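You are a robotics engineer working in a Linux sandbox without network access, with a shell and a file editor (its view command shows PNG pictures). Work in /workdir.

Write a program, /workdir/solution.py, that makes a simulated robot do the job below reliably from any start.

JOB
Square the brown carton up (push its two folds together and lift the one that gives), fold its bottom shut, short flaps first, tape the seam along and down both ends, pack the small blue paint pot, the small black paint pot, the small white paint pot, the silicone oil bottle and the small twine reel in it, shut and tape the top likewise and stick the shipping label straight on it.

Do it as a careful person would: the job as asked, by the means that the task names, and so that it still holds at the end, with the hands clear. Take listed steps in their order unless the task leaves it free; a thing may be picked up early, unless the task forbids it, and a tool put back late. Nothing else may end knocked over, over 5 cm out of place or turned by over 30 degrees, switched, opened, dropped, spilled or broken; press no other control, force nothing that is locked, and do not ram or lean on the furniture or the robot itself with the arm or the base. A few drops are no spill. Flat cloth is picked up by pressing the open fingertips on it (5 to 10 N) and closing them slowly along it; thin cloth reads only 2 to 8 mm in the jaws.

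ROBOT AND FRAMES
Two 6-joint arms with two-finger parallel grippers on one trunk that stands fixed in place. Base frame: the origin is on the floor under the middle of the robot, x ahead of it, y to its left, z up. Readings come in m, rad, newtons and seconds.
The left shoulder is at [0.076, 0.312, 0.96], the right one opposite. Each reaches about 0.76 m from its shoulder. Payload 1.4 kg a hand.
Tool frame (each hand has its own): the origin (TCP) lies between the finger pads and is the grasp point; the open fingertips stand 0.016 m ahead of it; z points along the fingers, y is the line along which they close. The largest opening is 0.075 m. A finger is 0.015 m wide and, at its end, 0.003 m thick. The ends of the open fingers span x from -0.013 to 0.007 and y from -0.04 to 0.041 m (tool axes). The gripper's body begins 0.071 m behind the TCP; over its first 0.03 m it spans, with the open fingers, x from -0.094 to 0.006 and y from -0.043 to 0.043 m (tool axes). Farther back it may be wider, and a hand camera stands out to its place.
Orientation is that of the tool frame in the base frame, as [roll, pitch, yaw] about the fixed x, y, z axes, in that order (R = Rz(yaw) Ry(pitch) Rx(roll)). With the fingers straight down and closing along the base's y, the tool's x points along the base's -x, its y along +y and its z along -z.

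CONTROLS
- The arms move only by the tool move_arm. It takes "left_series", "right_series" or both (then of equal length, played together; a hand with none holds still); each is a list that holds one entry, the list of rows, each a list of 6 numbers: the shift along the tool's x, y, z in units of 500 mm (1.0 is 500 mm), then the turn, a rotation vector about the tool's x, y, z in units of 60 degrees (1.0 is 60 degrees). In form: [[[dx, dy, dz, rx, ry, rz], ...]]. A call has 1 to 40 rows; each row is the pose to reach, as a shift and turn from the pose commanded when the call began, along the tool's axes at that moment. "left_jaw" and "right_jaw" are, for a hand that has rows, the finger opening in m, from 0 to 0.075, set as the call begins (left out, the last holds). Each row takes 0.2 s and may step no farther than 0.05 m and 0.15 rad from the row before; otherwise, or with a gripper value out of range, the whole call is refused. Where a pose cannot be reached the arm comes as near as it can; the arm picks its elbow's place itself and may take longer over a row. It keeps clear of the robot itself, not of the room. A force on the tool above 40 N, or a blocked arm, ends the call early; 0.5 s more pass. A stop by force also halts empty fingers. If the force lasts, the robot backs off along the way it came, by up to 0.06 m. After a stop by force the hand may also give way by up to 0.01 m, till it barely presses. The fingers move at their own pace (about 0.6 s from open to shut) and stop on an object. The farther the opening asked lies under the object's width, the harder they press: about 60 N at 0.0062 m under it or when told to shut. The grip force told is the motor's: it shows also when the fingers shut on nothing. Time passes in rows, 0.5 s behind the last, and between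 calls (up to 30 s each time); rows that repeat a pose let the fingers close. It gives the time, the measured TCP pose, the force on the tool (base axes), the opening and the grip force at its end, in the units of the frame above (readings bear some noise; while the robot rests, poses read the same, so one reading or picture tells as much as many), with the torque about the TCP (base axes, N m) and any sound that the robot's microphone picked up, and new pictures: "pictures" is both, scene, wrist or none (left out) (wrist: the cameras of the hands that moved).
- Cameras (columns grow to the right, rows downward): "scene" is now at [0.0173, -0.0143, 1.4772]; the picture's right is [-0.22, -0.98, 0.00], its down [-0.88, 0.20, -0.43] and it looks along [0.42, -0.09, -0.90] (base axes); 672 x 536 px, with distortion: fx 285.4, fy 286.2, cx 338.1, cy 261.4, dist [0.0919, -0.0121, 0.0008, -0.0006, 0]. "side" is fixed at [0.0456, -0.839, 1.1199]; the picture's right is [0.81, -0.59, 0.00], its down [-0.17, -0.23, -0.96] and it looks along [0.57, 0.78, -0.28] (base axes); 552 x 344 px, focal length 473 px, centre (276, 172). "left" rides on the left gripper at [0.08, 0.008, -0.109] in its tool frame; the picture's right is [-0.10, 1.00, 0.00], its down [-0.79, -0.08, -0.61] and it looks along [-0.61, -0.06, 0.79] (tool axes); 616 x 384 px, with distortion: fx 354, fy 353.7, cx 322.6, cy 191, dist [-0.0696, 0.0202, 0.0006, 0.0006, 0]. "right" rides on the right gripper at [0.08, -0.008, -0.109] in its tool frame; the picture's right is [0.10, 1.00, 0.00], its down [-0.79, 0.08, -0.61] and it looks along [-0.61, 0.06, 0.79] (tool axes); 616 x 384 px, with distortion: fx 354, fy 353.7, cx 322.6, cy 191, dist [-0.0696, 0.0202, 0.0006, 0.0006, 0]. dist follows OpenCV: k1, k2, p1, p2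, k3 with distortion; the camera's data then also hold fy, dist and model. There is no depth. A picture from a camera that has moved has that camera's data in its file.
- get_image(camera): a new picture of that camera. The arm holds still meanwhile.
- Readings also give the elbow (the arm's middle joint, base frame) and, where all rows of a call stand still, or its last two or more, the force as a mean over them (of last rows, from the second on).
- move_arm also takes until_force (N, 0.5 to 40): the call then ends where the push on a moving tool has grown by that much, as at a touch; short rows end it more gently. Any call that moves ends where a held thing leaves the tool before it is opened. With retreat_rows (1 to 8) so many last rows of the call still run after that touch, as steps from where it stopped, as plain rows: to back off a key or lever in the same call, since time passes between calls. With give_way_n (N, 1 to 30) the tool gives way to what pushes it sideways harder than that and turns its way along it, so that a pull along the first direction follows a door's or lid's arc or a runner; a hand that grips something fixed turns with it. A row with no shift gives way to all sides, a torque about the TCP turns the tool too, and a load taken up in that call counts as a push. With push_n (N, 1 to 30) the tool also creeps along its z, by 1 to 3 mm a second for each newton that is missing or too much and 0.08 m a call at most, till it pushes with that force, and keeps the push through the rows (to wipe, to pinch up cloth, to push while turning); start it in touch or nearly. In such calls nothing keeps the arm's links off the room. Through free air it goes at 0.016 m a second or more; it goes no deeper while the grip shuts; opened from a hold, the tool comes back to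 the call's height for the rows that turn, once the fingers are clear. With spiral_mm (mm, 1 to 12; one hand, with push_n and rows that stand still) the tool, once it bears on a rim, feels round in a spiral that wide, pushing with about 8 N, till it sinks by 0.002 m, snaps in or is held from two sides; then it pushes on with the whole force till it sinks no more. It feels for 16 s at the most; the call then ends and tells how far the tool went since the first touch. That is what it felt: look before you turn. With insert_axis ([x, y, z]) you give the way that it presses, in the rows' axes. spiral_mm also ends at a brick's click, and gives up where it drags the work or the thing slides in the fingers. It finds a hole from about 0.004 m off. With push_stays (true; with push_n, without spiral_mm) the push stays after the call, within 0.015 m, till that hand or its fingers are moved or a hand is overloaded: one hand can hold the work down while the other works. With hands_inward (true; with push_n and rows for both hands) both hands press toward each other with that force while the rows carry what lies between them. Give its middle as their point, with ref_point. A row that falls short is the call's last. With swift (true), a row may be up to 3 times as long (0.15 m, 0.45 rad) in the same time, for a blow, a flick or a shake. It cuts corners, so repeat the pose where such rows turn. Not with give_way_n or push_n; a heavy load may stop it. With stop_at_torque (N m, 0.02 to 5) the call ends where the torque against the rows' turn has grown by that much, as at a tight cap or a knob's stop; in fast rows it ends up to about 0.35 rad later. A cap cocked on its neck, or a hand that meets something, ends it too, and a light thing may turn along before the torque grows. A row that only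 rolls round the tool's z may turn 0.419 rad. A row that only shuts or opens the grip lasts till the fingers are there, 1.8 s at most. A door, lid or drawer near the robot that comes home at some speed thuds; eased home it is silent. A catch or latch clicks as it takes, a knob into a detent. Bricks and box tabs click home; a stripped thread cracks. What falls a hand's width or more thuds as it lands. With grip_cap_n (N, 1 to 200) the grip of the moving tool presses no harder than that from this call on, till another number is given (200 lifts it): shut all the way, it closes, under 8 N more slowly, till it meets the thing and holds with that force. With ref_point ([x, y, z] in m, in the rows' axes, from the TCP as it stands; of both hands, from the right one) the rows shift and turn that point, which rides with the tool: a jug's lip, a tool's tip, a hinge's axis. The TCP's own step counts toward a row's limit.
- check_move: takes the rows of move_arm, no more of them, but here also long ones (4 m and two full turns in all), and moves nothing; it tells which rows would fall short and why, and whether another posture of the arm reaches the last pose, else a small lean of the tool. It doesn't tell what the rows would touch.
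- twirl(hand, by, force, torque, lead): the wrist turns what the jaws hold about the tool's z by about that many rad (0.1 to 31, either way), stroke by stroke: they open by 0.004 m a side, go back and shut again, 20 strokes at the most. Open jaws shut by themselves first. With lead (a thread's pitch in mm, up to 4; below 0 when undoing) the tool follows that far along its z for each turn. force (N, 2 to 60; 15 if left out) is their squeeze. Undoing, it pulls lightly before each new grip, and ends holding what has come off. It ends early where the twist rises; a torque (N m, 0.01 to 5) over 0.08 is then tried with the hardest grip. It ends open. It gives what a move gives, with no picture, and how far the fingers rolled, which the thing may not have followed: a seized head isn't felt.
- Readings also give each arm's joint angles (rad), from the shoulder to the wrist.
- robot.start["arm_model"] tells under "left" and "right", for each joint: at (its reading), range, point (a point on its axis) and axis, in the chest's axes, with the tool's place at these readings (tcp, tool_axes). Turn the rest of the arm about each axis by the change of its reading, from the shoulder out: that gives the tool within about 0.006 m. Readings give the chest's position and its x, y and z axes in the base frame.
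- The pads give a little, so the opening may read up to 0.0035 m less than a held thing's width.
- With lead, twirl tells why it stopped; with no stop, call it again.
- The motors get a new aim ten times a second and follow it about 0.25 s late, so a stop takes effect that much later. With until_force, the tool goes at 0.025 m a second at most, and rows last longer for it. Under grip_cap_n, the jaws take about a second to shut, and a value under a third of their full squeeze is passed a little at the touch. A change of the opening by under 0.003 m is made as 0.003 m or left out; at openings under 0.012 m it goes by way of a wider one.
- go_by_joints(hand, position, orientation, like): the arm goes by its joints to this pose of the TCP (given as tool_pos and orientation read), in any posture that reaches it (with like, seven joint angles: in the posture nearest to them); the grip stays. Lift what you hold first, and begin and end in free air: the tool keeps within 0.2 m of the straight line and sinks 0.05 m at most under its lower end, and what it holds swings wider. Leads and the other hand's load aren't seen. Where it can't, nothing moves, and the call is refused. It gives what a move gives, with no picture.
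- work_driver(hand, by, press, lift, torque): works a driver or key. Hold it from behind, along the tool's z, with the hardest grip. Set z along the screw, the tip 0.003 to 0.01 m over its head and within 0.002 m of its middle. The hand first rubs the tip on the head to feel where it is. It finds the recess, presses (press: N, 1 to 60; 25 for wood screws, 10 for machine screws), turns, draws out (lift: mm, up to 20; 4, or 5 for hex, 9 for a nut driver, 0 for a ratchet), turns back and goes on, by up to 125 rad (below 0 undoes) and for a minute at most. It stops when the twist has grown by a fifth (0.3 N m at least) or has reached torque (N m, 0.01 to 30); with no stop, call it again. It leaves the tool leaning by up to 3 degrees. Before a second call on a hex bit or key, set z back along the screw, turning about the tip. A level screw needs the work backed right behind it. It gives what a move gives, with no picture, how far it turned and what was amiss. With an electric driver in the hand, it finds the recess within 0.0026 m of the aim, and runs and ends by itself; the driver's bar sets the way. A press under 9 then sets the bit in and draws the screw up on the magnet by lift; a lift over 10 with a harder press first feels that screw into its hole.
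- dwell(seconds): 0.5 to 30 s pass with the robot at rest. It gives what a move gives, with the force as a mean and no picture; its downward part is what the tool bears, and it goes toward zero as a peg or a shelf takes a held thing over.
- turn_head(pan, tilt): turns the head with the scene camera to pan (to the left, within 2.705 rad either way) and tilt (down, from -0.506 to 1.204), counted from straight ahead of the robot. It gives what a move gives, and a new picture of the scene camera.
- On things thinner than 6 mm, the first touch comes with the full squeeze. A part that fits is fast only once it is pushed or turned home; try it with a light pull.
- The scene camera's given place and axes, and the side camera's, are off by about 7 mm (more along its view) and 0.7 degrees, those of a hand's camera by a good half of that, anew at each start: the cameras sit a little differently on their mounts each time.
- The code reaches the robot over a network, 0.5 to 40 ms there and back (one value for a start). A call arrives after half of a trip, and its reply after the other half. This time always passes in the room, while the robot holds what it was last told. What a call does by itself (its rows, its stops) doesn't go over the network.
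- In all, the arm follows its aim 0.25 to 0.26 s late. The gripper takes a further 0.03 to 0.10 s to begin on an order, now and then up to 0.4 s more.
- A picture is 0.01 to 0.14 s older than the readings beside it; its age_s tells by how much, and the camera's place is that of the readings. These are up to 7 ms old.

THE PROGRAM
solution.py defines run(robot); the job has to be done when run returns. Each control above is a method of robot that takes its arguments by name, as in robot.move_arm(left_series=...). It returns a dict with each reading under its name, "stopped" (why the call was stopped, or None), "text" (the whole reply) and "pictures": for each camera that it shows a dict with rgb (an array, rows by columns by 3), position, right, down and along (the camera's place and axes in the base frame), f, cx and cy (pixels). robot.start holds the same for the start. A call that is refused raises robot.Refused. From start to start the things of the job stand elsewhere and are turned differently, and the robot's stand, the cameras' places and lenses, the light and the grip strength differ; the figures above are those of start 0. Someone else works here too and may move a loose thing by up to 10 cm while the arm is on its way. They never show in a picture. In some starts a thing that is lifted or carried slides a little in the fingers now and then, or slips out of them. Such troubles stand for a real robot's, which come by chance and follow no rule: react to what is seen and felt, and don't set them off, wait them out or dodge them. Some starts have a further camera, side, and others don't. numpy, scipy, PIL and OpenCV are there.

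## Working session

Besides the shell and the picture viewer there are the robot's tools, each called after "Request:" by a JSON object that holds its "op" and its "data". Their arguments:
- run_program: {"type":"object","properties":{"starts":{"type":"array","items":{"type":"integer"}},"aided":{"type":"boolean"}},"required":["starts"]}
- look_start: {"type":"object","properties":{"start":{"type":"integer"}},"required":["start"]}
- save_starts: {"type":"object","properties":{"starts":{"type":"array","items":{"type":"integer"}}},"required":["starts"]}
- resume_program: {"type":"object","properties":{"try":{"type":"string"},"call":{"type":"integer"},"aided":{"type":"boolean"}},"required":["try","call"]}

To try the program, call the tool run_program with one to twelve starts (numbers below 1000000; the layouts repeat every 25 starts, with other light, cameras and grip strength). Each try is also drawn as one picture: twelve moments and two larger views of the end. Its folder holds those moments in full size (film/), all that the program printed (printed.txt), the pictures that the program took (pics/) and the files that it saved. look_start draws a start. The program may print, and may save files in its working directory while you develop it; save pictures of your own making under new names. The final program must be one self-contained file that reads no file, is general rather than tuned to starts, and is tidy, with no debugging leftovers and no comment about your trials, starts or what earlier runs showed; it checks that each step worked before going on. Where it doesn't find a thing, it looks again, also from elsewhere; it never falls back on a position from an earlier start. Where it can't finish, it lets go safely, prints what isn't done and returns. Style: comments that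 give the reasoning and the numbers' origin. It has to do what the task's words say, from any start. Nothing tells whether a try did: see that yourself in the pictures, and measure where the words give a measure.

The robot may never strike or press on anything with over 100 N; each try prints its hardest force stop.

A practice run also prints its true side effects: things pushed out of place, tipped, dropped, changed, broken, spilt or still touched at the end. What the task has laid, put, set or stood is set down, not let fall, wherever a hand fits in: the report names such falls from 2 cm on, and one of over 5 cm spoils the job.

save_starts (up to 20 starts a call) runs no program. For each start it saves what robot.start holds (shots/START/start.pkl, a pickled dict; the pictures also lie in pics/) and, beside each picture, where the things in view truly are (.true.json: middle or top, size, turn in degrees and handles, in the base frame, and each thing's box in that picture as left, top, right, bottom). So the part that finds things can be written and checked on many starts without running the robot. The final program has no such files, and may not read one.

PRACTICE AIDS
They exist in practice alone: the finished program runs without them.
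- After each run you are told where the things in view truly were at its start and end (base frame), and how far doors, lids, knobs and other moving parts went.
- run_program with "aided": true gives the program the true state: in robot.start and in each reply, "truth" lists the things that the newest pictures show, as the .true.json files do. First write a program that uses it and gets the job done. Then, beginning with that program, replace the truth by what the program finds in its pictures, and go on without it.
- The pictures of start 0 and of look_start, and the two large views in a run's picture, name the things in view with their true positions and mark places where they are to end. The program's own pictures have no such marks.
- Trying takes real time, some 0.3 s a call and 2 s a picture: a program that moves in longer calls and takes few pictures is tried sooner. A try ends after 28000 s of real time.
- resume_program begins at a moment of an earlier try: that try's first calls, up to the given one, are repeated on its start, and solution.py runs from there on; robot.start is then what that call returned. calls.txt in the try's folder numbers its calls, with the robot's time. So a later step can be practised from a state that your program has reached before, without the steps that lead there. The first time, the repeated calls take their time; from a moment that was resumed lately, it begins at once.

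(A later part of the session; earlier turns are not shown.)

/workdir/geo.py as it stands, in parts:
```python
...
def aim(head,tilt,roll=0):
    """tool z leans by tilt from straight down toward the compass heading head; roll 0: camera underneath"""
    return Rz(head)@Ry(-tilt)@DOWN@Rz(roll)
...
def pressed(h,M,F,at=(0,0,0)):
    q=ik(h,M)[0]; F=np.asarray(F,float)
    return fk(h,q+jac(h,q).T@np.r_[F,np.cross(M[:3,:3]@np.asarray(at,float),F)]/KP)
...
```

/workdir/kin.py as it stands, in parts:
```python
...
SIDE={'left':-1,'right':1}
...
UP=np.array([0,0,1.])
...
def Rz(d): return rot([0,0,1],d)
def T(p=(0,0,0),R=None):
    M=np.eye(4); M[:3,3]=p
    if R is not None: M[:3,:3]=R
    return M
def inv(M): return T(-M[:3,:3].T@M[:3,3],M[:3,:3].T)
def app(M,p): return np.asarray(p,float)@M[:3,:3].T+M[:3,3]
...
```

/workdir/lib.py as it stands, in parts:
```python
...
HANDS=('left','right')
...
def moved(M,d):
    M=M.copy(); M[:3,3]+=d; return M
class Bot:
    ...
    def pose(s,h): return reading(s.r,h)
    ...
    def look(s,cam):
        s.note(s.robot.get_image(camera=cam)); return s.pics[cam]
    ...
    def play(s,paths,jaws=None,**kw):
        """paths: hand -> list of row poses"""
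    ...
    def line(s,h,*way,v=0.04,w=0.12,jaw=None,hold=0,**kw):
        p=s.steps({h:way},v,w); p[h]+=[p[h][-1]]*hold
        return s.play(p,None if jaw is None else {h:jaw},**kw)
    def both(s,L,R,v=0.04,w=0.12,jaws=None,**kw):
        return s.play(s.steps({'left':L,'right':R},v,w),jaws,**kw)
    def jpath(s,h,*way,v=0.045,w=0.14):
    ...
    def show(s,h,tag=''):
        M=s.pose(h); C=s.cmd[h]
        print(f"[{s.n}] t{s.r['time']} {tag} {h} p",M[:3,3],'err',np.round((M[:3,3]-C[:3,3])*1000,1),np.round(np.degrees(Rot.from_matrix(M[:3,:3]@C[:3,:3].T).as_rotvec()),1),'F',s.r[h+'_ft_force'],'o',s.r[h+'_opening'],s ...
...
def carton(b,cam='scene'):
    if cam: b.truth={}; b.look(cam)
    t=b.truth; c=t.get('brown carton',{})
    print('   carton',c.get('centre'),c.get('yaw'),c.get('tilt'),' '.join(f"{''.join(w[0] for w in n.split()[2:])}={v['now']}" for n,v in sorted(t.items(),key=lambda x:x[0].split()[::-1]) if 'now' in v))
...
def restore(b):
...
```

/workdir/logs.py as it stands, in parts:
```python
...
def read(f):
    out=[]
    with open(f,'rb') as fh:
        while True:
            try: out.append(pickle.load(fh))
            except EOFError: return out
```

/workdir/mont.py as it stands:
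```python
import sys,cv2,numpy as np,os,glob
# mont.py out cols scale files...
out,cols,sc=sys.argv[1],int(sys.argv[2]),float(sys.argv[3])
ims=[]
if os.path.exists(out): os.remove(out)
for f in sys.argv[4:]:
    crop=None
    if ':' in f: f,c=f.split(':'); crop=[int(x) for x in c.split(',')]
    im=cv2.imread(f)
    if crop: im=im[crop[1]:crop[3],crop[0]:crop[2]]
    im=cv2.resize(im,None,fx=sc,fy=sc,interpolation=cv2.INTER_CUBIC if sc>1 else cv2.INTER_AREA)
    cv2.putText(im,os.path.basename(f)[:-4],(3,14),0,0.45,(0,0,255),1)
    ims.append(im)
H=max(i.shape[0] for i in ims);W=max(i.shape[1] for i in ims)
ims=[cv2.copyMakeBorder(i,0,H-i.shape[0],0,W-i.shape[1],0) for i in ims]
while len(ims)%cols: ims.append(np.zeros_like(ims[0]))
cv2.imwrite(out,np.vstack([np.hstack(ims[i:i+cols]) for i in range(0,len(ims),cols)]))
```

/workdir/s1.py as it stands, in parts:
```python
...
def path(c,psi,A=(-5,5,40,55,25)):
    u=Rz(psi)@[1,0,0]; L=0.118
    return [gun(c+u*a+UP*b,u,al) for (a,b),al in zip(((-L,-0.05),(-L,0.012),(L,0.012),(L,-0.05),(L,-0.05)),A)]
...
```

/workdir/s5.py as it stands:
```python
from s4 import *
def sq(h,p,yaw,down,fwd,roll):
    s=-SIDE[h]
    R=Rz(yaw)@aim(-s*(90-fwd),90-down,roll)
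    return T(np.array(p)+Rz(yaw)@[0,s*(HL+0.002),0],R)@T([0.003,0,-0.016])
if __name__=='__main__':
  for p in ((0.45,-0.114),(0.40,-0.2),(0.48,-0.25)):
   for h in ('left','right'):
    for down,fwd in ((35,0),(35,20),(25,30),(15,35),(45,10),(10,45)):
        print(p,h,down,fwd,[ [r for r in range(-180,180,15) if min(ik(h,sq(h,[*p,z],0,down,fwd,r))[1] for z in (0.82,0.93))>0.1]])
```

Request:
{"op": "resume_program", "data": {"try": "runs/019_start15", "call": 12, "aided": true}}

```text
start 15: the program ran to its end; ended at 150 s after 158 calls; force stops 3, the hardest at 40 N; side effects: pk label feed is still touched; picture: runs/020_start15/film.png
truly, at the start (base frame, m): brown carton middle [0.475, -0.122, 0.742], turned -90.0 degrees; small blue paint pot middle [0.383, 0.095, 0.776], turned 95.0 degrees; brown carton inside top [0.43, -0.122, 0.821], turned -90.0 degrees; small black paint pot middle [0.366, 0.171, 0.776], turned 103.0 degrees; small white paint pot middle [0.349, 0.247, 0.776], turned 111.0 degrees; silicone oil bottle middle [0.454, 0.144, 0.783], turned 103.0 degrees; small twine reel middle [0.434, 0.232, 0.772], turned -77.0 degrees; shipping label middle [0.589, 0.14, 0.815], turned -90.0 degrees; brown carton left bottom flap middle [0.389, -0.094, 0.748], turned to 0.0 degrees (shut 90.0, open 0.0); brown carton front bottom flap middle [0.385, -0.122, 0.742], turned to 0.0 degrees (shut 90.0, open 0.0); brown carton left wall middle [0.475, -0.094, 0.748], turned to 2.0 degrees (shut 90.0, open 0.0); brown carton back bottom flap middle [0.385, -0.277, 0.751], turned to 0.0 degrees (shut 90.0, open 0.0); brown carton right bottom flap middle [0.389, -0.305, 0.744], turned to -0.0 degrees (shut 90.0, open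 0.0); brown carton back wall middle [0.475, -0.277, 0.751], turned to 178.0 degrees (shut 90.0, open 0.0); brown carton right wall middle [0.475, -0.305, 0.744], turned to 2.0 degrees (shut 90.0, open 0.0); brown carton left top flap middle [0.561, -0.094, 0.748], turned to 0.0 degrees (shut 90.0, open 0.0)
truly, at the end (base frame, m): brown carton middle [0.519, -0.149, 0.742], turned -98.0 degrees; small blue paint pot middle [0.383, 0.095, 0.776], turned 95.0 degrees; brown carton inside top [0.474, -0.143, 0.821], turned -98.0 degrees; small black paint pot middle [0.366, 0.171, 0.776], turned 103.0 degrees; small white paint pot middle [0.349, 0.247, 0.776], turned 111.0 degrees; silicone oil bottle middle [0.454, 0.144, 0.783], turned 103.0 degrees; small twine reel middle [0.434, 0.232, 0.772], turned -77.0 degrees; shipping label middle [0.589, 0.14, 0.815], turned -90.0 degrees; brown carton right wall middle [0.494, -0.33, 0.744], turned to 2.0 degrees (shut 90.0, open 0.0); brown carton left wall middle [0.522, -0.122, 0.748], turned to 2.0 degrees (shut 90.0, open 0.0); brown carton right bottom flap middle [0.409, -0.318, 0.744], turned to -0.0 degrees (shut 90.0, open 0.0); brown carton back wall middle [0.498, -0.302, 0.751], turned to 178.0 degrees (shut 90.0, open 0.0); brown carton right top flap middle [0.58, -0.341, 0.744], turned to -0.1 degrees (shut 90.0, open 0.0); brown carton left bottom flap middle [0.437, -0.11, 0.748], turned to 0.0 degrees (shut 90.0, open 0.0); brown carton left top flap middle [0.608, -0.133, 0.748], turned to 0.0 degrees (shut 90.0, open 0.0); brown carton back bottom flap middle [0.409, -0.29, 0.751], turned to 0.1 degrees (shut 90.0, open 0.0)
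truly, parts that move: brown carton left bottom flap turns from 90 (shut) to 0 (open) degrees: 0 at the start, 0 to 0 on the way, 0 at the end; brown carton front bottom flap turns from 90 (shut) to 0 (open) degrees: 0 at the start, 0 to 0.2 on the way, 0.1 at the end; brown carton left wall turns from 90 (shut) to 0 (open) degrees: 2 at the start, 2 to 12.7 on the way, 2 at the end; brown carton back bottom flap turns from 90 (shut) to 0 (open) degrees: 0 at the start, 0 to 0.1 on the way, 0.1 at the end; brown carton right bottom flap turns from 90 (shut) to 0 (open) degrees: -0 at the start, -0.1 to -0 on the way, -0 at the end; brown carton back wall turns from 90 (shut) to 0 (open) degrees: 178 at the start, 167.3 to 178 on the way, 178 at the end; brown carton right wall turns from 90 (shut) to 0 (open) degrees: 2 at the start, 2 to 12.7 on the way, 2 at the end; brown carton left top flap turns from 90 (shut) to 0 (open) degrees: 0 at the start, 0 to 0 on the way, 0 at the end
```

```bash
cd /workdir; R=$(ls -d runs/* | tail -1); cat $R/out.txt | cut -c1-170|head -30
```

```text
restored from /workdir/runs/019_start15/log.pkl
y -0.169 tilts 42 45 hr 0.002 z0 [0.007 0.01 ] z 0.0096 z1 5.1 gap 358 | 8:2.0 3 | 11:3.4 3 | 14:12.7 1
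y -0.17 tilts 42 45 hr 0.004 z0 [0.007 0.01 ] z 0.0130 z1 7.1 gap 357 | 8:3.3 3 | 11:11.6 0
  STOP stopped in row 5 (left hand): the force on the tool passed its limit at 40 N (the readings are 
y -0.171 tilts 42 45 hr 0.006 z0 [0.007 0.01 ] z 0.0126 z1 6.9 gap 365 | 8:2.0 2 | 11:2.0 0 | 14:2.0 0 | 17:2.0 0 | 19:2.0 0
  STOP stopped in row 3 (right hand): the force on the tool passed its limit at 40 N (the readings are
y -0.206 tilts 30 45 hr 0.002 z0 [0.008 0.011] z 0.0056 z1 0.3 gap 387 | 8:2.0 4 | 11:2.0 5 | 14:2.0 5 | 17:2.0 5 | 19:2.0 5
y -0.191 tilts 30 45 hr 0.004 z0 [0.007 0.01 ] z 0.0073 z1 0.8 gap 354 | 8:2.0 4 | 11:2.0 4 | 14:2.0 5 | 17:2.0 5 | 19:2.0 5
y -0.182 tilts 30 45 hr 0.006 z0 [0.008 0.01 ] z 0.0099 z1 1.6 gap 354 | 8:2.0 4 | 11:2.0 5 | 14:2.0 5 | 17:2.0 6 | 19:2.0 6
y -0.177 tilts 42 30 hr 0.002 z0 [0.006 0.008] z 0.0055 z1 0.8 gap 354 | 8:2.0 4 | 11:2.0 4 | 14:2.0 4 | 17:2.0 4 | 19:2.0 4
y -0.173 tilts 42 30 hr 0.004 z0 [0.007 0.007] z 0.0056 z1 1.4 gap 355 | 8:2.0 3 | 11:2.0 4 | 14:2.0 4 | 17:2.0 4 | 19:2.0 5
  STOP stopped in row 4 (left hand): the force on the tool passed its limit at 40 N (the readings are 
y -0.17 tilts 42 30 hr 0.006 z0 [0.006 0.007] z 0.0076 z1 5.6 gap 377 | 8:2.0 0 | 11:2.0 0 | 14:2.0 0 | 17:2.0 0 | 19:2.0 0
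{'left': np.float64(0.046628701776831316), 'right': np.float64(0.010878143932458784)}
```

```bash
cd /workdir; cat > solution.py <<'E'
import sys; sys.path.insert(0,'/workdir')
from lib import *
from geo import *
def run(robot):
    sys.stdout=open('out.txt','w',buffering=1)
    b=Bot(robot); restore(b)
    K=T([0.475,-0.122,0.74],Rz(0))
    def tip(p,R): return K@T(p,R)@T([0.003,0,-0.016])
    RL=lambda t:aim(-75,t,-90)
    RR=lambda t:aim(62,t,90)
    at=[0,0,0.016]
    b.play({'left':b.jpath('left',tip([0,0.12,0.12],RL(20))),'right':b.jpath('right',tip([0,-0.3,0.14],RR(35)))},{'left':0,'right':0.008})
    b.line('left',tip([0,0.12,-0.002],RL(20)),tip([0,0.03,-0.002],RL(20)),v=0.02)
    b.line('left',tip([0,0.05,0.05],RL(30)))
    b.look('scene'); c=b.truth['brown carton']; K=T([*c['centre'][:2],0.74],Rz(c['yaw']+90)); carton(b,None)
    b.both([tip([0,0.116,0.04],RL(42)),tip([0,0.116,-0.002],RL(42))],[tip([0,-0.277,0.04],RR(45)),tip([0,-0.277,-0.001],RR(45))],v=0.02)
    def rep(tag):
        P={h:app(inv(K)@b.pose(h),[-0.003,0,0.016]) for h in HANDS}
        print(tag,P['left']*1000,P['right']*1000,b.r['left_ft_force'],b.r['right_ft_force'],b.r['right_opening']); carton(b)
    rep('down')
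    ML=tip([0,0.104,0.004],RL(42))
    def wall(a,R):
        c,s=np.cos(np.radians(a)),np.sin(np.radians(a))
        return [0,-0.105-R*c,R*s+0.004]
    for F,a,R,t in ((4,0,0.15,45),(12,0,0.15,45),(12,12,0.15,45),(6,20,0.15,45),(3,40,0.147,45),(1,65,0.14,40),(1,90,0.13,35),(1,105,0.12,35)):
        r=b.both([pressed('left',ML,[0,-F,-3],at)],[pressed('right',tip(wall(a,R),RR(t)),[0,F,1 if a else -2],at)],v=0.012,w=0.05); rep(str((F,a)))
    b.look('side')
    b.line('left',tip([0,0.13,0.05],RL(40)),tip([0,0.17,0.17],RL(30)),v=0.02);carton(b)
    for a,R,t in ((115,0.11,30),(130,0.10,25),(145,0.095,20),(130,0.10,25),(110,0.11,30),(90,0.12,35),(70,0.12,35),(50,0.12,35)):
        b.line('right',tip(wall(a,R),RR(t)),v=0.015);rep(str(a))
        if a==145: b.look('side')
    b.look('side')
E
```

```text
(no output)
```

Request:
{"op": "resume_program", "data": {"try": "runs/019_start15", "call": 12, "aided": true}}

```text
start 15: the program ran to its end; ended at 49 s after 43 calls; force stops 0; side effects: pk carton back is still touched; picture: runs/021_start15/film.png
truly, at the start (base frame, m): brown carton middle [0.475, -0.122, 0.742], turned -90.0 degrees; small blue paint pot middle [0.383, 0.095, 0.776], turned 95.0 degrees; brown carton inside top [0.43, -0.122, 0.821], turned -90.0 degrees; small black paint pot middle [0.366, 0.171, 0.776], turned 103.0 degrees; small white paint pot middle [0.349, 0.247, 0.776], turned 111.0 degrees; silicone oil bottle middle [0.454, 0.144, 0.783], turned 103.0 degrees; small twine reel middle [0.434, 0.232, 0.772], turned -77.0 degrees; shipping label middle [0.589, 0.14, 0.815], turned -90.0 degrees; brown carton left bottom flap middle [0.389, -0.094, 0.748], turned to 0.0 degrees (shut 90.0, open 0.0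); brown carton front bottom flap middle [0.385, -0.122, 0.742], turned to 0.0 degrees (shut 90.0, open 0.0); brown carton left wall middle [0.475, -0.094, 0.748], turned to 2.0 degrees (shut 90.0, open 0.0); brown carton back bottom flap middle [0.385, -0.277, 0.751], turned to 0.0 degrees (shut 90.0, open 0.0); brown carton right bottom flap middle [0.389, -0.305, 0.744], turned to -0.0 degrees (shut 90.0, open 0.0); brown carton back wall middle [0.475, -0.277, 0.751], turned to 178.0 degrees (shut 90.0, open 0.0); brown carton right wall middle [0.475, -0.305, 0.744], turned to 2.0 degrees (shut 90.0, open 0.0); brown carton left top flap middle [0.561, -0.094, 0.748], turned to 0.0 degrees (shut 90.0, open 0.0)
truly, at the end (base frame, m): brown carton middle [0.483, -0.129, 0.742], turned -92.0 degrees; small blue paint pot middle [0.383, 0.095, 0.776], turned 95.0 degrees; small black paint pot middle [0.366, 0.171, 0.776], turned 103.0 degrees; small white paint pot middle [0.349, 0.247, 0.776], turned 111.0 degrees; silicone oil bottle middle [0.454, 0.144, 0.783], turned 103.0 degrees; small twine reel middle [0.434, 0.232, 0.772], turned -77.0 degrees; shipping label middle [0.589, 0.14, 0.815], turned -90.0 degrees; brown carton left wall middle [0.488, -0.005, 0.819], turned to 102.7 degrees (shut 90.0, open 0.0); brown carton back wall middle [0.485, -0.095, 0.897], turned to 77.3 degrees (shut 90.0, open 0.0); brown carton left bottom flap middle [0.401, -0.002, 0.819], turned to 0.0 degrees (shut 90.0, open 0.0); brown carton back bottom flap middle [0.394, -0.092, 0.897], turned to 0.0 degrees (shut 90.0, open 0.0); brown carton left top flap middle [0.574, -0.008, 0.819], turned to 0.0 degrees (shut 90.0, open 0.0); brown carton right wall middle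 [0.48, -0.218, 0.82], turned to 102.7 degrees (shut 90.0, open 0.0); brown carton back top flap middle [0.575, -0.098, 0.897], turned to 0.0 degrees (shut 90.0, open 0.0); brown carton right bottom flap middle [0.394, -0.216, 0.819], turned to -0.0 degrees (shut 90.0, open 0.0); brown carton right top flap middle [0.566, -0.221, 0.819], turned to -0.0 degrees (shut 90.0, open 0.0)
truly, parts that move: brown carton left bottom flap turns from 90 (shut) to 0 (open) degrees: 0 at the start, 0 to 0 on the way, 0 at the end; brown carton front bottom flap turns from 90 (shut) to 0 (open) degrees: 0 at the start, 0 to 0.1 on the way, 0.1 at the end; brown carton left wall turns from 90 (shut) to 0 (open) degrees: 2 at the start, 2 to 131.5 on the way, 102.7 at the end; brown carton back bottom flap turns from 90 (shut) to 0 (open) degrees: 0 at the start, 0 to 0 on the way, 0 at the end; brown carton right bottom flap turns from 90 (shut) to 0 (open) degrees: -0 at the start, -0 to -0 on the way, -0 at the end; brown carton back wall turns from 90 (shut) to 0 (open) degrees: 178 at the start, 48.5 to 178 on the way, 77.3 at the end; brown carton right wall turns from 90 (shut) to 0 (open) degrees: 2 at the start, 2 to 131.5 on the way, 102.7 at the end; brown carton left top flap turns from 90 (shut) to 0 (open) degrees: 0 at the start, 0 to 0 on the way, 0 at the end
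```

```bash
cd /workdir; R=$(ls -d runs/* | tail -1); cat $R/out.txt | sed 's/[a-z]*f=[-0-9.]* //g'| cut -c1-170|head -50
```

```text
restored from /workdir/runs/019_start15/log.pkl
   carton [0.475, -0.178, 0.742] -90.0 0 bw=178.0 lw=2.0 rw=2.0
down [  2.598 114.767   8.028] [  -1.997 -278.657   13.313] [-0.8, 0.3, 2.3] [-1.9, 2.0, 2.4] 0.0084
   carton [0.475, -0.178, 0.742] -90.0 0 bw=178.0 lw=2.0 rw=2.0
(4, 0) [ -1.687 100.86    8.726] [  -2.71  -263.038   14.061] [-0.6, 1.5, -0.3] [-0.6, -9.3, 8.0] 0.0084
   carton [0.476, -0.171, 0.742] -91.0 0 bw=178.0 lw=2.0 rw=2.0
(12, 0) [-2.789 97.086  9.887] [  -2.173 -259.339   14.19 ] [-0.8, 10.9, 3.1] [-0.1, -13.9, 3.5] 0.0081
   carton [0.476, -0.171, 0.742] -91.0 0 bw=178.0 lw=2.0 rw=2.0
(12, 12) [-2.366 97.392 10.093] [  -2.018 -255.328   39.538] [-1.9, 12.1, 4.4] [1.5, -12.3, 0.9] 0.0078
   carton [0.476, -0.17, 0.742] -91.0 0 bw=168.8 lw=11.2 rw=11.2
(6, 20) [-2.395 99.851  8.929] [  -1.207 -254.556   55.923] [-1.8, 7.2, 3.8] [-1.6, -6.7, 0.4] 0.0081
   carton [0.477, -0.17, 0.746] -91.0 3 bw=168.6 lw=11.4 rw=11.4
(3, 40) [ -0.982 105.479   8.284] [   5.374 -239.535  102.868] [-1.6, 5.7, 4.7] [1.1, -8.5, 1.5] 0.0081
   carton [0.48, -0.163, 0.76] -90.0 10 bw=168.6 lw=11.4 rw=11.4
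(1, 65) [  7.075 116.352   7.519] [   7.184 -180.857  134.504] [0.7, 4.3, 6.4] [-0.3, -2.4, 1.8] 0.0084
   carton [0.486, -0.154, 0.743] -91.0 1 bw=126.6 lw=53.4 rw=53.4
(1, 90) [  7.094 116.37    7.414] [   4.144 -101.243  159.854] [1.3, 5.4, 6.1] [0.2, -3.8, 5.6] 0.0087
   carton [0.485, -0.155, 0.743] -91.0 1 bw=92.8 lw=87.2 rw=87.2
(1, 105) [  7.094 116.27    7.414] [  7.605 -61.343 156.469] [0.3, 4.9, 6.6] [0.9, -0.1, 7.5] 0.009
   carton [0.485, -0.155, 0.743] -91.0 1 bw=77.1 lw=102.9 rw=102.9
   carton [0.484, -0.156, 0.742] -91.0 0 bw=77.7 lw=102.3 rw=102.3
115 [ -3.001 167.94  163.755] [  8.161 -39.5   148.208] [0.0, -0.1, -0.6] [0.1, 1.0, 7.1] 0.009
   carton [0.484, -0.156, 0.742] -91.0 0 bw=68.0 lw=112.0 rw=112.0
130 [ -2.91  167.923 163.86 ] [  5.    -34.015  97.522] [-1.1, 0.6, -1.1] [0.8, 0.5, 1.0] 0.0087
   carton [0.484, -0.148, 0.742] -91.0 0 bw=58.3 lw=121.7 rw=121.7
145 [ -2.81  167.923 163.96 ] [  0.865 -27.132  72.8  ] [-1.0, 1.2, -0.9] [0.2, -0.8, 2.7] 0.0084
   carton [0.484, -0.145, 0.742] -91.0 0 bw=48.5 lw=131.5 rw=131.5
130 [ -2.81  167.823 164.06 ] [ -0.244 -41.608  81.   ] [0.6, 0.0, -1.8] [1.3, 0.1, 1.3] 0.0084
   carton [0.484, -0.145, 0.742] -91.0 0 bw=59.1 lw=120.9 rw=120.9
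110 [ -2.71  167.823 164.26 ] [ -6.339 -66.051 102.591] [-1.6, 0.3, 0.1] [1.6, 0.6, -0.6] 0.0084
   carton [0.483, -0.129, 0.742] -92.0 0 bw=76.6 lw=103.4 rw=103.4
90 [ -2.51  167.923 164.26 ] [  -6.557 -103.784  123.994] [-0.4, -0.2, -0.2] [1.1, 0.7, 0.4] 0.0084
   carton [0.483, -0.129, 0.742] -92.0 0 bw=76.8 lw=103.2 rw=103.2
70 [ -2.41  167.923 164.46 ] [  -4.951 -145.285  122.852] [-0.2, -0.4, -0.4] [-1.8, 2.2, 0.1] 0.0084
   carton [0.483, -0.129, 0.742] -92.0 0 bw=77.1 lw=102.9 rw=102.9
50 [ -2.383 167.93  164.565] [  -4.198 -181.398  102.074] [-0.7, 1.2, 0.5] [-0.4, 0.6, 0.4] 0.0084
   carton [0.483, -0.129, 0.742] -92.0 0 bw=77.3 lw=102.7 rw=102.7
```

```bash
cd /workdir; sed -n 28,46p runs/021_start15/calls.txt | tr '\n' ';'; cat > solution.py <<'E'
import sys; sys.path.insert(0,'/workdir')
from lib import *
from s5 import *
def run(robot):
    sys.stdout=open('out.txt','w',buffering=1)
    b=Bot(robot); restore(b)
    def S(h,p,out,roll,F=0,yaw=0):
        s=-SIDE[h]; n=Rz(yaw)@[0,s,0]
        return pressed(h,moved(sq(h,p,yaw,28,25,roll),n*out),-n*F+UP*0.5*(F>0),[-0.003,0,0.016])
    def go(p,out,a,F=0,yaw=0,v=0.02,**k):
        b.both([S('left',p,out,-a,F,yaw)],[S('right',p,out,30+a,F,yaw)],v=v,**k); b.show('left'); b.show('right'); carton(b)
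    carton(b)
    b.line('right',moved(b.pose('right'),[0,-0.04,0.0]),moved(b.pose('right'),[0,-0.12,0.0]),v=0.01); carton(b)
    p=np.array([0.484-0.03,-0.156,0.822])
    b.play({'left':b.jpath('left',S('left',p+[0,0,0.06],0.03,0)),'right':b.jpath('right',S('right',p+[0,0,0.06],0.04,30))},{'left':0,'right':0})
    go(p,0.02,0); go(p,0,0,5); b.look('side')
    go(p+[0,0,0.04],0,0,5); b.look('side')
    go(p+[-0.02,-0.03,0.08],0,0,5); b.look('side')
    go(p+[-0.02,-0.04,0.13],0,45,5); b.look('side')
    go(p+[-0.02,-0.04,0.13],0,90,5); b.look('side')
    go(p+[-0.02,-0.04,0.07],0,90,5); b.look('side')
    go(p+[-0.02,-0.04,0.07],0.03,90,0); b.look('side')
E
```

```text
28 33.1 s get_image;29 34.6 s move_arm;30 34.6 s get_image;31 36.3 s move_arm;32 36.3 s get_image;33 37.5 s move_arm;34 37.5 s get_image;35 37.5 s get_image;36 40.2 s move_arm;37 40.2 s get_image;38 41.1 s move_arm;39 41.1 s get_image;40 42.1 s move_arm;41 42.1 s get_image;42 43.1 s move_arm;43 43.1 s get_image;44 43.1 s get_image;45 44.0 s move_arm;46 44.0 s get_image;
```

Request:
{"op": "resume_program", "data": {"try": "runs/021_start15", "call": 39, "aided": true}}

```text
start 15: the program ran to its end; ended at 59 s after 27 calls; force stops 0; side effects: none; picture: runs/022_start15/film.png
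truly, at the start (base frame, m): brown carton middle [0.475, -0.122, 0.742], turned -90.0 degrees; small blue paint pot middle [0.383, 0.095, 0.776], turned 95.0 degrees; brown carton inside top [0.43, -0.122, 0.821], turned -90.0 degrees; small black paint pot middle [0.366, 0.171, 0.776], turned 103.0 degrees; small white paint pot middle [0.349, 0.247, 0.776], turned 111.0 degrees; silicone oil bottle middle [0.454, 0.144, 0.783], turned 103.0 degrees; small twine reel middle [0.434, 0.232, 0.772], turned -77.0 degrees; shipping label middle [0.589, 0.14, 0.815], turned -90.0 degrees; brown carton left bottom flap middle [0.389, -0.094, 0.748], turned to 0.0 degrees (shut 90.0, open 0.0); brown carton front bottom flap middle [0.385, -0.122, 0.742], turned to 0.0 degrees (shut 90.0, open 0.0); brown carton left wall middle [0.475, -0.094, 0.748], turned to 2.0 degrees (shut 90.0, open 0.0); brown carton back bottom flap middle [0.385, -0.277, 0.751], turned to 0.0 degrees (shut 90.0, open 0.0); brown carton right bottom flap middle [0.389, -0.305, 0.744], turned to -0.0 degrees (shut 90.0, open 0.0); brown carton back wall middle [0.475, -0.277, 0.751], turned to 178.0 degrees (shut 90.0, open 0.0); brown carton right wall middle [0.475, -0.305, 0.744], turned to 2.0 degrees (shut 90.0, open 0.0); brown carton left top flap middle [0.561, -0.094, 0.748], turned to 0.0 degrees (shut 90.0, open 0.0)
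truly, at the end (base frame, m): brown carton middle [0.501, -0.146, 0.742], turned -99.0 degrees; small blue paint pot middle [0.38, 0.077, 0.776], turned 72.0 degrees; brown carton inside top [0.457, -0.139, 0.821], turned -99.0 degrees; small black paint pot middle [0.366, 0.171, 0.776], turned 102.0 degrees; small white paint pot middle [0.349, 0.247, 0.776], turned 110.0 degrees; silicone oil bottle middle [0.454, 0.144, 0.783], turned 102.0 degrees; small twine reel middle [0.434, 0.232, 0.772], turned -78.0 degrees; shipping label middle [0.589, 0.14, 0.815], turned -90.0 degrees; brown carton back bottom flap middle [0.392, -0.267, 0.82], turned to 0.6 degrees (shut 90.0, open 0.0); brown carton left bottom flap middle [0.422, -0.096, 0.783], turned to 0.0 degrees (shut 90.0, open 0.0); brown carton back wall middle [0.481, -0.28, 0.82], turned to 151.1 degrees (shut 90.0, open 0.0); brown carton right bottom flap middle [0.39, -0.305, 0.779], turned to -0.0 degrees (shut 90.0, open 0.0); brown carton right wall middle [0.475, -0.318, 0.779], turned to 28.9 degrees (shut 90.0, open 0.0); brown carton left wall middle [0.507, -0.109, 0.783], turned to 28.9 degrees (shut 90.0, open 0.0); brown carton front bottom flap middle [0.412, -0.133, 0.742], turned to 0.1 degrees (shut 90.0, open 0.0); brown carton back top flap middle [0.57, -0.294, 0.82], turned to 0.0 degrees (shut 90.0, open 0.0)
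truly, parts that move: brown carton left bottom flap turns from 90 (shut) to 0 (open) degrees: 0 at the start, 0 to 0 on the way, 0 at the end; brown carton front bottom flap turns from 90 (shut) to 0 (open) degrees: 0 at the start, 0 to 0.1 on the way, 0.1 at the end; brown carton left wall turns from 90 (shut) to 0 (open) degrees: 2 at the start, 2 to 112 on the way, 28.9 at the end; brown carton back bottom flap turns from 90 (shut) to 0 (open) degrees: 0 at the start, 0 to 0.6 on the way, 0.6 at the end; brown carton right bottom flap turns from 90 (shut) to 0 (open) degrees: -0 at the start, -0 to -0 on the way, -0 at the end; brown carton back wall turns from 90 (shut) to 0 (open) degrees: 178 at the start, 68 to 178 on the way, 151.1 at the end; brown carton right wall turns from 90 (shut) to 0 (open) degrees: 2 at the start, 2 to 112 on the way, 28.9 at the end; brown carton left top flap turns from 90 (shut) to 0 (open) degrees: 0 at the start, 0 to 0 on the way, 0 at the end
```

```bash
cd /workdir; R=$(ls -d runs/* | tail -1); cat $R/out.txt | sed 's/[a-z]*f=-\?0.[0-9]* //g'| cut -c1-170|head -50;  python3 mont.py v/m.png 4 0.65 $(ls $R/pics/*side.png | tail -7)
```

```text
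restored from /workdir/runs/021_start15/log.pkl
   carton [0.484, -0.156, 0.742] -91.0 0 bw=68.0 lw=112.0 rw=112.0
   carton [0.484, -0.155, 0.742] -91.0 0 bw=125.5 lw=54.5 rw=54.5
[3] t48.8  left p [ 0.451 -0.015  0.834] err [ 3.4 -0.3  7.3] [-0.4 -0.7 -0. ] F [-0.6, 0.2, 0.7] o 0.0 38.2 
[3] t48.8  right p [ 0.446 -0.299  0.837] err [-0.5 -2.6 10.1] [-1.  -1.5  0.4] F [0.2, 0.4, 0.9] o 0.0 39.3 
   carton [0.484, -0.155, 0.742] -91.0 0 bw=153.6 lw=26.4 rw=26.4
[4] t50.0  left p [ 0.445 -0.052  0.849] err [2.3 4.7 2.5] [ 0.5 -0.4  0.6] F [-0.1, 0.7, 1.4] o 0.0 38.1 
[4] t50.0  right p [ 0.433 -0.262  0.833] err [-5.9 -3.3 -1.8] [-0.9  0.7  0.1] F [0.9, -1.0, -0.3] o 0.0 39.2 
   carton [0.501, -0.146, 0.742] -99.0 0 bw=155.4 lw=24.6 rw=24.6
[5] t51.2  left p [ 0.444 -0.052  0.878] err [ 2.1  4.3 -8.2] [ 0.5 -0.1  0.6] F [-0.2, 0.4, -1.0] o 0.0 38.0 
[5] t51.2  right p [ 0.432 -0.26   0.87 ] err [-7.  -1.3 -4.7] [-1.   0.4  0. ] F [-0.4, 0.0, -0.9] o 0.0 39.3 
   carton [0.501, -0.146, 0.742] -99.0 0 bw=151.1 lw=28.9 rw=28.9
[6] t52.3  left p [ 0.419 -0.083  0.917] err [ -1.9   2.7 -10.5] [ 0.7  0.4 -0.3] F [0.2, 0.0, -1.1] o 0.0 38.0 
[6] t52.3  right p [ 0.412 -0.286  0.912] err [-7.9  2.4 -3.7] [-0.3  0.9  0.5] F [-0.3, 0.3, 0.8] o 0.0 39.2 
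   carton [0.501, -0.146, 0.742] -99.0 0 bw=151.1 lw=28.9 rw=28.9
[7] t54.3  left p [ 0.417 -0.093  0.963] err [ -1.6   0.2 -11.7] [ 0.6  0.4 -0. ] F [-0.6, 0.5, -1.3] o 0.0 37.8 
[7] t54.3  right p [ 0.414 -0.297  0.972] err [-6.8  2.7  3.7] [-0.5 -1.2  0.8] F [-1.2, 1.5, -1.1] o 0.0 39.3 
   carton [0.501, -0.146, 0.742] -99.0 0 bw=151.1 lw=28.9 rw=28.9
[8] t56.2  left p [ 0.417 -0.092  0.98 ] err [ 0.4 -1.   5.3] [ 0.1 -0.7  0. ] F [-0.4, -0.3, 1.0] o 0.0 38.4 
[8] t56.2  right p [ 0.418 -0.3    0.978] err [-4.8  1.9  9.9] [-0.2 -1.6  0.6] F [-0.1, -0.7, 0.6] o 0.0 39.3 
   carton [0.501, -0.146, 0.742] -99.0 0 bw=151.1 lw=28.9 rw=28.9
[9] t57.5  left p [ 0.42  -0.094  0.924] err [ 1.7 -2.   7.6] [ 0.  -0.9 -0. ] F [0.5, -0.9, 0.9] o 0.0 38.4 
[9] t57.5  right p [ 0.419 -0.301  0.918] err [-3.4  0.8 10.7] [-0.3 -1.8  0.5] F [0.0, -0.1, 0.2] o 0.0 39.1 
   carton [0.501, -0.146, 0.742] -99.0 0 bw=151.1 lw=28.9 rw=28.9
[10] t58.7  left p [ 0.427 -0.048  0.893] err [ 2.1 -1.1 -6.2] [0.3 0.1 0.4] F [1.4, -0.7, -0.6] o 0.0 37.9 
[10] t58.7  right p [ 0.422 -0.342  0.907] err [-4.1  2.6  6.7] [ 0.  -0.7  0.2] F [-2.3, 1.0, -1.1] o 0.0 39.3 
   carton [0.501, -0.146, 0.742] -99.0 0 bw=151.1 lw=28.9 rw=28.9
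```

View /workdir/v/m.png

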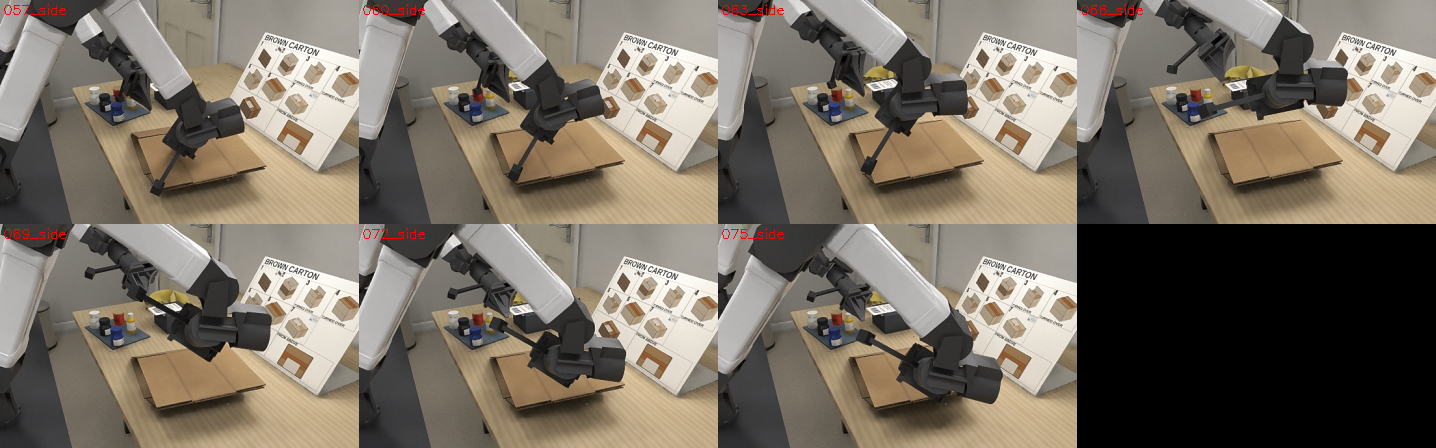

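```bash
cd /workdir; python3 - <<'E'
s=open('solution.py').read()
s=s.replace("b.line('right',moved(b.pose('right'),[0,-0.04,0.0]),moved(b.pose('right'),[0,-0.12,0.0]),v=0.01); carton(b)",
"""P=b.pose('right'); b.line('right',moved(P,[0,-0.01,0.012]),v=0.005); carton(b)
    b.line('right',moved(P,[0,-0.03,0.04]),v=0.01); carton(b)
    b.line('right',moved(P,[0,-0.14,0.04]),v=0.02); carton(b)
    if abs([v['now'] for n,v in b.truth.items() if n.endswith('left wall')][0]-90)>12: return""")
open('solution.py','w').write(s)
E
```

```text
(no output)
```

Request:
{"op": "resume_program", "data": {"try": "runs/021_start15", "call": 39, "aided": true}}

```text
start 15: the program ran to its end; ended at 47 s after 7 calls; force stops 0; side effects: none; picture: runs/023_start15/film.png
truly, at the start (base frame, m): brown carton middle [0.475, -0.122, 0.742], turned -90.0 degrees; small blue paint pot middle [0.383, 0.095, 0.776], turned 95.0 degrees; brown carton inside top [0.43, -0.122, 0.821], turned -90.0 degrees; small black paint pot middle [0.366, 0.171, 0.776], turned 103.0 degrees; small white paint pot middle [0.349, 0.247, 0.776], turned 111.0 degrees; silicone oil bottle middle [0.454, 0.144, 0.783], turned 103.0 degrees; small twine reel middle [0.434, 0.232, 0.772], turned -77.0 degrees; shipping label middle [0.589, 0.14, 0.815], turned -90.0 degrees; brown carton left bottom flap middle [0.389, -0.094, 0.748], turned to 0.0 degrees (shut 90.0, open 0.0); brown carton front bottom flap middle [0.385, -0.122, 0.742], turned to 0.0 degrees (shut 90.0, open 0.0); brown carton left wall middle [0.475, -0.094, 0.748], turned to 2.0 degrees (shut 90.0, open 0.0); brown carton back bottom flap middle [0.385, -0.277, 0.751], turned to 0.0 degrees (shut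 90.0, open 0.0); brown carton right bottom flap middle [0.389, -0.305, 0.744], turned to -0.0 degrees (shut 90.0, open 0.0); brown carton back wall middle [0.475, -0.277, 0.751], turned to 178.0 degrees (shut 90.0, open 0.0); brown carton right wall middle [0.475, -0.305, 0.744], turned to 2.0 degrees (shut 90.0, open 0.0); brown carton left top flap middle [0.561, -0.094, 0.748], turned to 0.0 degrees (shut 90.0, open 0.0)
truly, at the end (base frame, m): brown carton middle [0.486, -0.104, 0.742], turned -93.0 degrees; small blue paint pot middle [0.383, 0.095, 0.776], turned 95.0 degrees; small black paint pot middle [0.366, 0.171, 0.776], turned 103.0 degrees; small white paint pot middle [0.349, 0.247, 0.776], turned 111.0 degrees; silicone oil bottle middle [0.454, 0.144, 0.783], turned 103.0 degrees; small twine reel middle [0.434, 0.232, 0.772], turned -77.0 degrees; shipping label middle [0.589, 0.14, 0.815], turned -90.0 degrees; brown carton left wall middle [0.49, -0.042, 0.808], turned to 55.0 degrees (shut 90.0, open 0.0); brown carton left bottom flap middle [0.403, -0.037, 0.808], turned to 0.0 degrees (shut 90.0, open 0.0); brown carton left top flap middle [0.576, -0.047, 0.808], turned to 0.0 degrees (shut 90.0, open 0.0); brown carton right wall middle [0.478, -0.255, 0.806], turned to 55.0 degrees (shut 90.0, open 0.0); brown carton back wall middle [0.481, -0.193, 0.872], turned to 125.0 degrees (shut 90.0, open 0.0); brown carton right bottom flap middle [0.392, -0.25, 0.806], turned to -0.0 degrees (shut 90.0, open 0.0); brown carton right top flap middle [0.564, -0.259, 0.806], turned to -0.0 degrees (shut 90.0, open 0.0); brown carton back bottom flap middle [0.391, -0.188, 0.872], turned to 0.0 degrees (shut 90.0, open 0.0); brown carton back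 top flap middle [0.571, -0.198, 0.872], turned to 0.0 degrees (shut 90.0, open 0.0)
truly, parts that move: brown carton left bottom flap turns from 90 (shut) to 0 (open) degrees: 0 at the start, 0 to 0 on the way, 0 at the end; brown carton front bottom flap turns from 90 (shut) to 0 (open) degrees: 0 at the start, 0 to 0 on the way, 0 at the end; brown carton left wall turns from 90 (shut) to 0 (open) degrees: 2 at the start, 2 to 112 on the way, 55 at the end; brown carton back bottom flap turns from 90 (shut) to 0 (open) degrees: 0 at the start, 0 to 0 on the way, 0 at the end; brown carton right bottom flap turns from 90 (shut) to 0 (open) degrees: -0 at the start, -0 to -0 on the way, -0 at the end; brown carton back wall turns from 90 (shut) to 0 (open) degrees: 178 at the start, 68 to 178 on the way, 125 at the end; brown carton right wall turns from 90 (shut) to 0 (open) degrees: 2 at the start, 2 to 112 on the way, 55 at the end; brown carton left top flap turns from 90 (shut) to 0 (open) degrees: 0 at the start, 0 to 0 on the way, 0 at the end
```

```bash
cd /workdir; R=$(ls -d runs/* | tail -1); cat $R/out.txt | sed 's/[a-z]*f=-\?0.[0-9]* //g'| cut -c1-170|head -50;  python3 mont.py v/m.png 4 0.65 $(ls $R/pics/*side.png | tail -7)
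```

```text
restored from /workdir/runs/021_start15/log.pkl
   carton [0.484, -0.156, 0.742] -91.0 0 bw=68.0 lw=112.0 rw=112.0
   carton [0.484, -0.146, 0.742] -91.0 0 bw=75.8 lw=104.2 rw=104.2
   carton [0.486, -0.104, 0.742] -93.0 0 bw=125.0 lw=55.0 rw=55.0
   carton [0.486, -0.104, 0.742] -93.0 0 bw=125.0 lw=55.0 rw=55.0ls: cannot access 'runs/023_start15/pics/*side.png': No such file or directory
Traceback (most recent call last):
  File "/workdir/mont.py", line 14, in <module>
    H=max(i.shape[0] for i in ims);W=max(i.shape[1] for i in ims)
ValueError: max() iterable argument is empty
```

```bash
cd /workdir; cat > solution.py <<'E'
import sys; sys.path.insert(0,'/workdir')
from lib import *
from geo import *
def run(robot):
    sys.stdout=open('out.txt','w',buffering=1)
    b=Bot(robot); restore(b)
    K=T([0.484,-0.156,0.74],Rz(-1))
    def tip(p,R): return K@T(p,R)@T([0.003,0,-0.016])
    RL=lambda t:aim(-75,t,-90)
    RR=lambda t:aim(55,t,90)
    def wall(a,R):
        c,s=np.cos(np.radians(a)),np.sin(np.radians(a))
        return [0,-0.105-R*c,R*s+0.004]
    def go(a,R,t):
        b.line('right',tip(wall(a,R),RR(t)),v=0.012); print(a,app(inv(K)@b.pose('right'),[-0.003,0,0.016])*1000,b.r['right_ft_force'],end=''); carton(b)
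    b.line('left',tip([-0.03,0.25,0.22],RL(35)))
    for m in (135,150,162):
        for a in (120,m): go(a,0.11,35)
        robot.dwell(seconds=1)
        for a in (m-15,115,100,85,65,45): go(a,0.11,40)
        lw=[v['now'] for n,v in b.truth.items() if n.endswith('left wall')][0]
        c=b.truth['brown carton']; K=T([*c['centre'][:2],0.74],Rz(c['yaw']+90))
        if lw<75:
            b.line('left',tip([0,0.125,0.10],RL(30)),tip([0,0.125,-0.002],RL(35)))
            for a in (70,90,108): go(a,0.13-0.0003*(a-70),40)
            b.line('left',tip([0,0.16,0.10],RL(35)),tip([-0.03,0.25,0.22],RL(35)),v=0.02)
        else:
            for a in (90,108): go(a,0.13-0.0003*(a-70),40)
E
```

```text
(no output)
```

Request:
{"op": "resume_program", "data": {"try": "runs/021_start15", "call": 39, "aided": true}}

```text
start 15: the program ran to its end; ended at 89 s after 64 calls; force stops 0; side effects: pk carton right is still touched; picture: runs/024_start15/film.png
truly, at the start (base frame, m): brown carton middle [0.475, -0.122, 0.742], turned -90.0 degrees; small blue paint pot middle [0.383, 0.095, 0.776], turned 95.0 degrees; brown carton inside top [0.43, -0.122, 0.821], turned -90.0 degrees; small black paint pot middle [0.366, 0.171, 0.776], turned 103.0 degrees; small white paint pot middle [0.349, 0.247, 0.776], turned 111.0 degrees; silicone oil bottle middle [0.454, 0.144, 0.783], turned 103.0 degrees; small twine reel middle [0.434, 0.232, 0.772], turned -77.0 degrees; shipping label middle [0.589, 0.14, 0.815], turned -90.0 degrees; brown carton left bottom flap middle [0.389, -0.094, 0.748], turned to 0.0 degrees (shut 90.0, open 0.0); brown carton front bottom flap middle [0.385, -0.122, 0.742], turned to 0.0 degrees (shut 90.0, open 0.0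); brown carton left wall middle [0.475, -0.094, 0.748], turned to 2.0 degrees (shut 90.0, open 0.0); brown carton back bottom flap middle [0.385, -0.277, 0.751], turned to 0.0 degrees (shut 90.0, open 0.0); brown carton right bottom flap middle [0.389, -0.305, 0.744], turned to -0.0 degrees (shut 90.0, open 0.0); brown carton back wall middle [0.475, -0.277, 0.751], turned to 178.0 degrees (shut 90.0, open 0.0); brown carton right wall middle [0.475, -0.305, 0.744], turned to 2.0 degrees (shut 90.0, open 0.0); brown carton left top flap middle [0.561, -0.094, 0.748], turned to 0.0 degrees (shut 90.0, open 0.0)
truly, at the end (base frame, m): brown carton middle [0.492, -0.036, 0.745], turned -100.0 degrees; small blue paint pot middle [0.381, 0.122, 0.776], turned 102.0 degrees; small black paint pot middle [0.366, 0.171, 0.776], turned 102.0 degrees; small white paint pot middle [0.349, 0.247, 0.776], turned 110.0 degrees; silicone oil bottle middle [0.454, 0.144, 0.783], turned 102.0 degrees; small twine reel middle [0.434, 0.232, 0.772], turned -78.0 degrees; shipping label middle [0.589, 0.14, 0.815], turned -90.0 degrees; brown carton right wall middle [0.478, -0.121, 0.82], turned to 106.6 degrees (shut 90.0, open 0.0); brown carton right top flap middle [0.563, -0.136, 0.818], turned to -0.0 degrees (shut 90.0, open 0.0); brown carton right bottom flap middle [0.394, -0.107, 0.821], turned to -0.0 degrees (shut 90.0, open 0.0); brown carton back bottom flap middle [0.412, 0.019, 0.899], turned to 0.0 degrees (shut 90.0, open 0.0); brown carton back wall middle [0.501, 0.004, 0.898], turned to 73.4 degrees (shut 90.0, open 0.0); brown carton left bottom flap middle [0.43, 0.103, 0.824], turned to 1.0 degrees (shut 90.0, open 0.0); brown carton left wall middle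 [0.515, 0.089, 0.823], turned to 106.6 degrees (shut 90.0, open 0.0); brown carton back top flap middle [0.59, -0.011, 0.897], turned to -0.6 degrees (shut 90.0, open 0.0); brown carton front top flap middle [0.581, -0.052, 0.744], turned to 0.5 degrees (shut 90.0, open 0.0)
truly, parts that move: brown carton left bottom flap turns from 90 (shut) to 0 (open) degrees: 0 at the start, 0 to 1 on the way, 1 at the end; brown carton front bottom flap turns from 90 (shut) to 0 (open) degrees: 0 at the start, 0 to 0.3 on the way, 0.3 at the end; brown carton left wall turns from 90 (shut) to 0 (open) degrees: 2 at the start, 2 to 135 on the way, 106.6 at the end; brown carton back bottom flap turns from 90 (shut) to 0 (open) degrees: 0 at the start, 0 to 0 on the way, 0 at the end; brown carton right bottom flap turns from 90 (shut) to 0 (open) degrees: -0 at the start, -0 to -0 on the way, -0 at the end; brown carton back wall turns from 90 (shut) to 0 (open) degrees: 178 at the start, 45 to 178 on the way, 73.4 at the end; brown carton right wall turns from 90 (shut) to 0 (open) degrees: 2 at the start, 2 to 135 on the way, 106.6 at the end; brown carton left top flap turns from 90 (shut) to 0 (open) degrees: 0 at the start, 0 to 1.4 on the way, 1.4 at the end
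```

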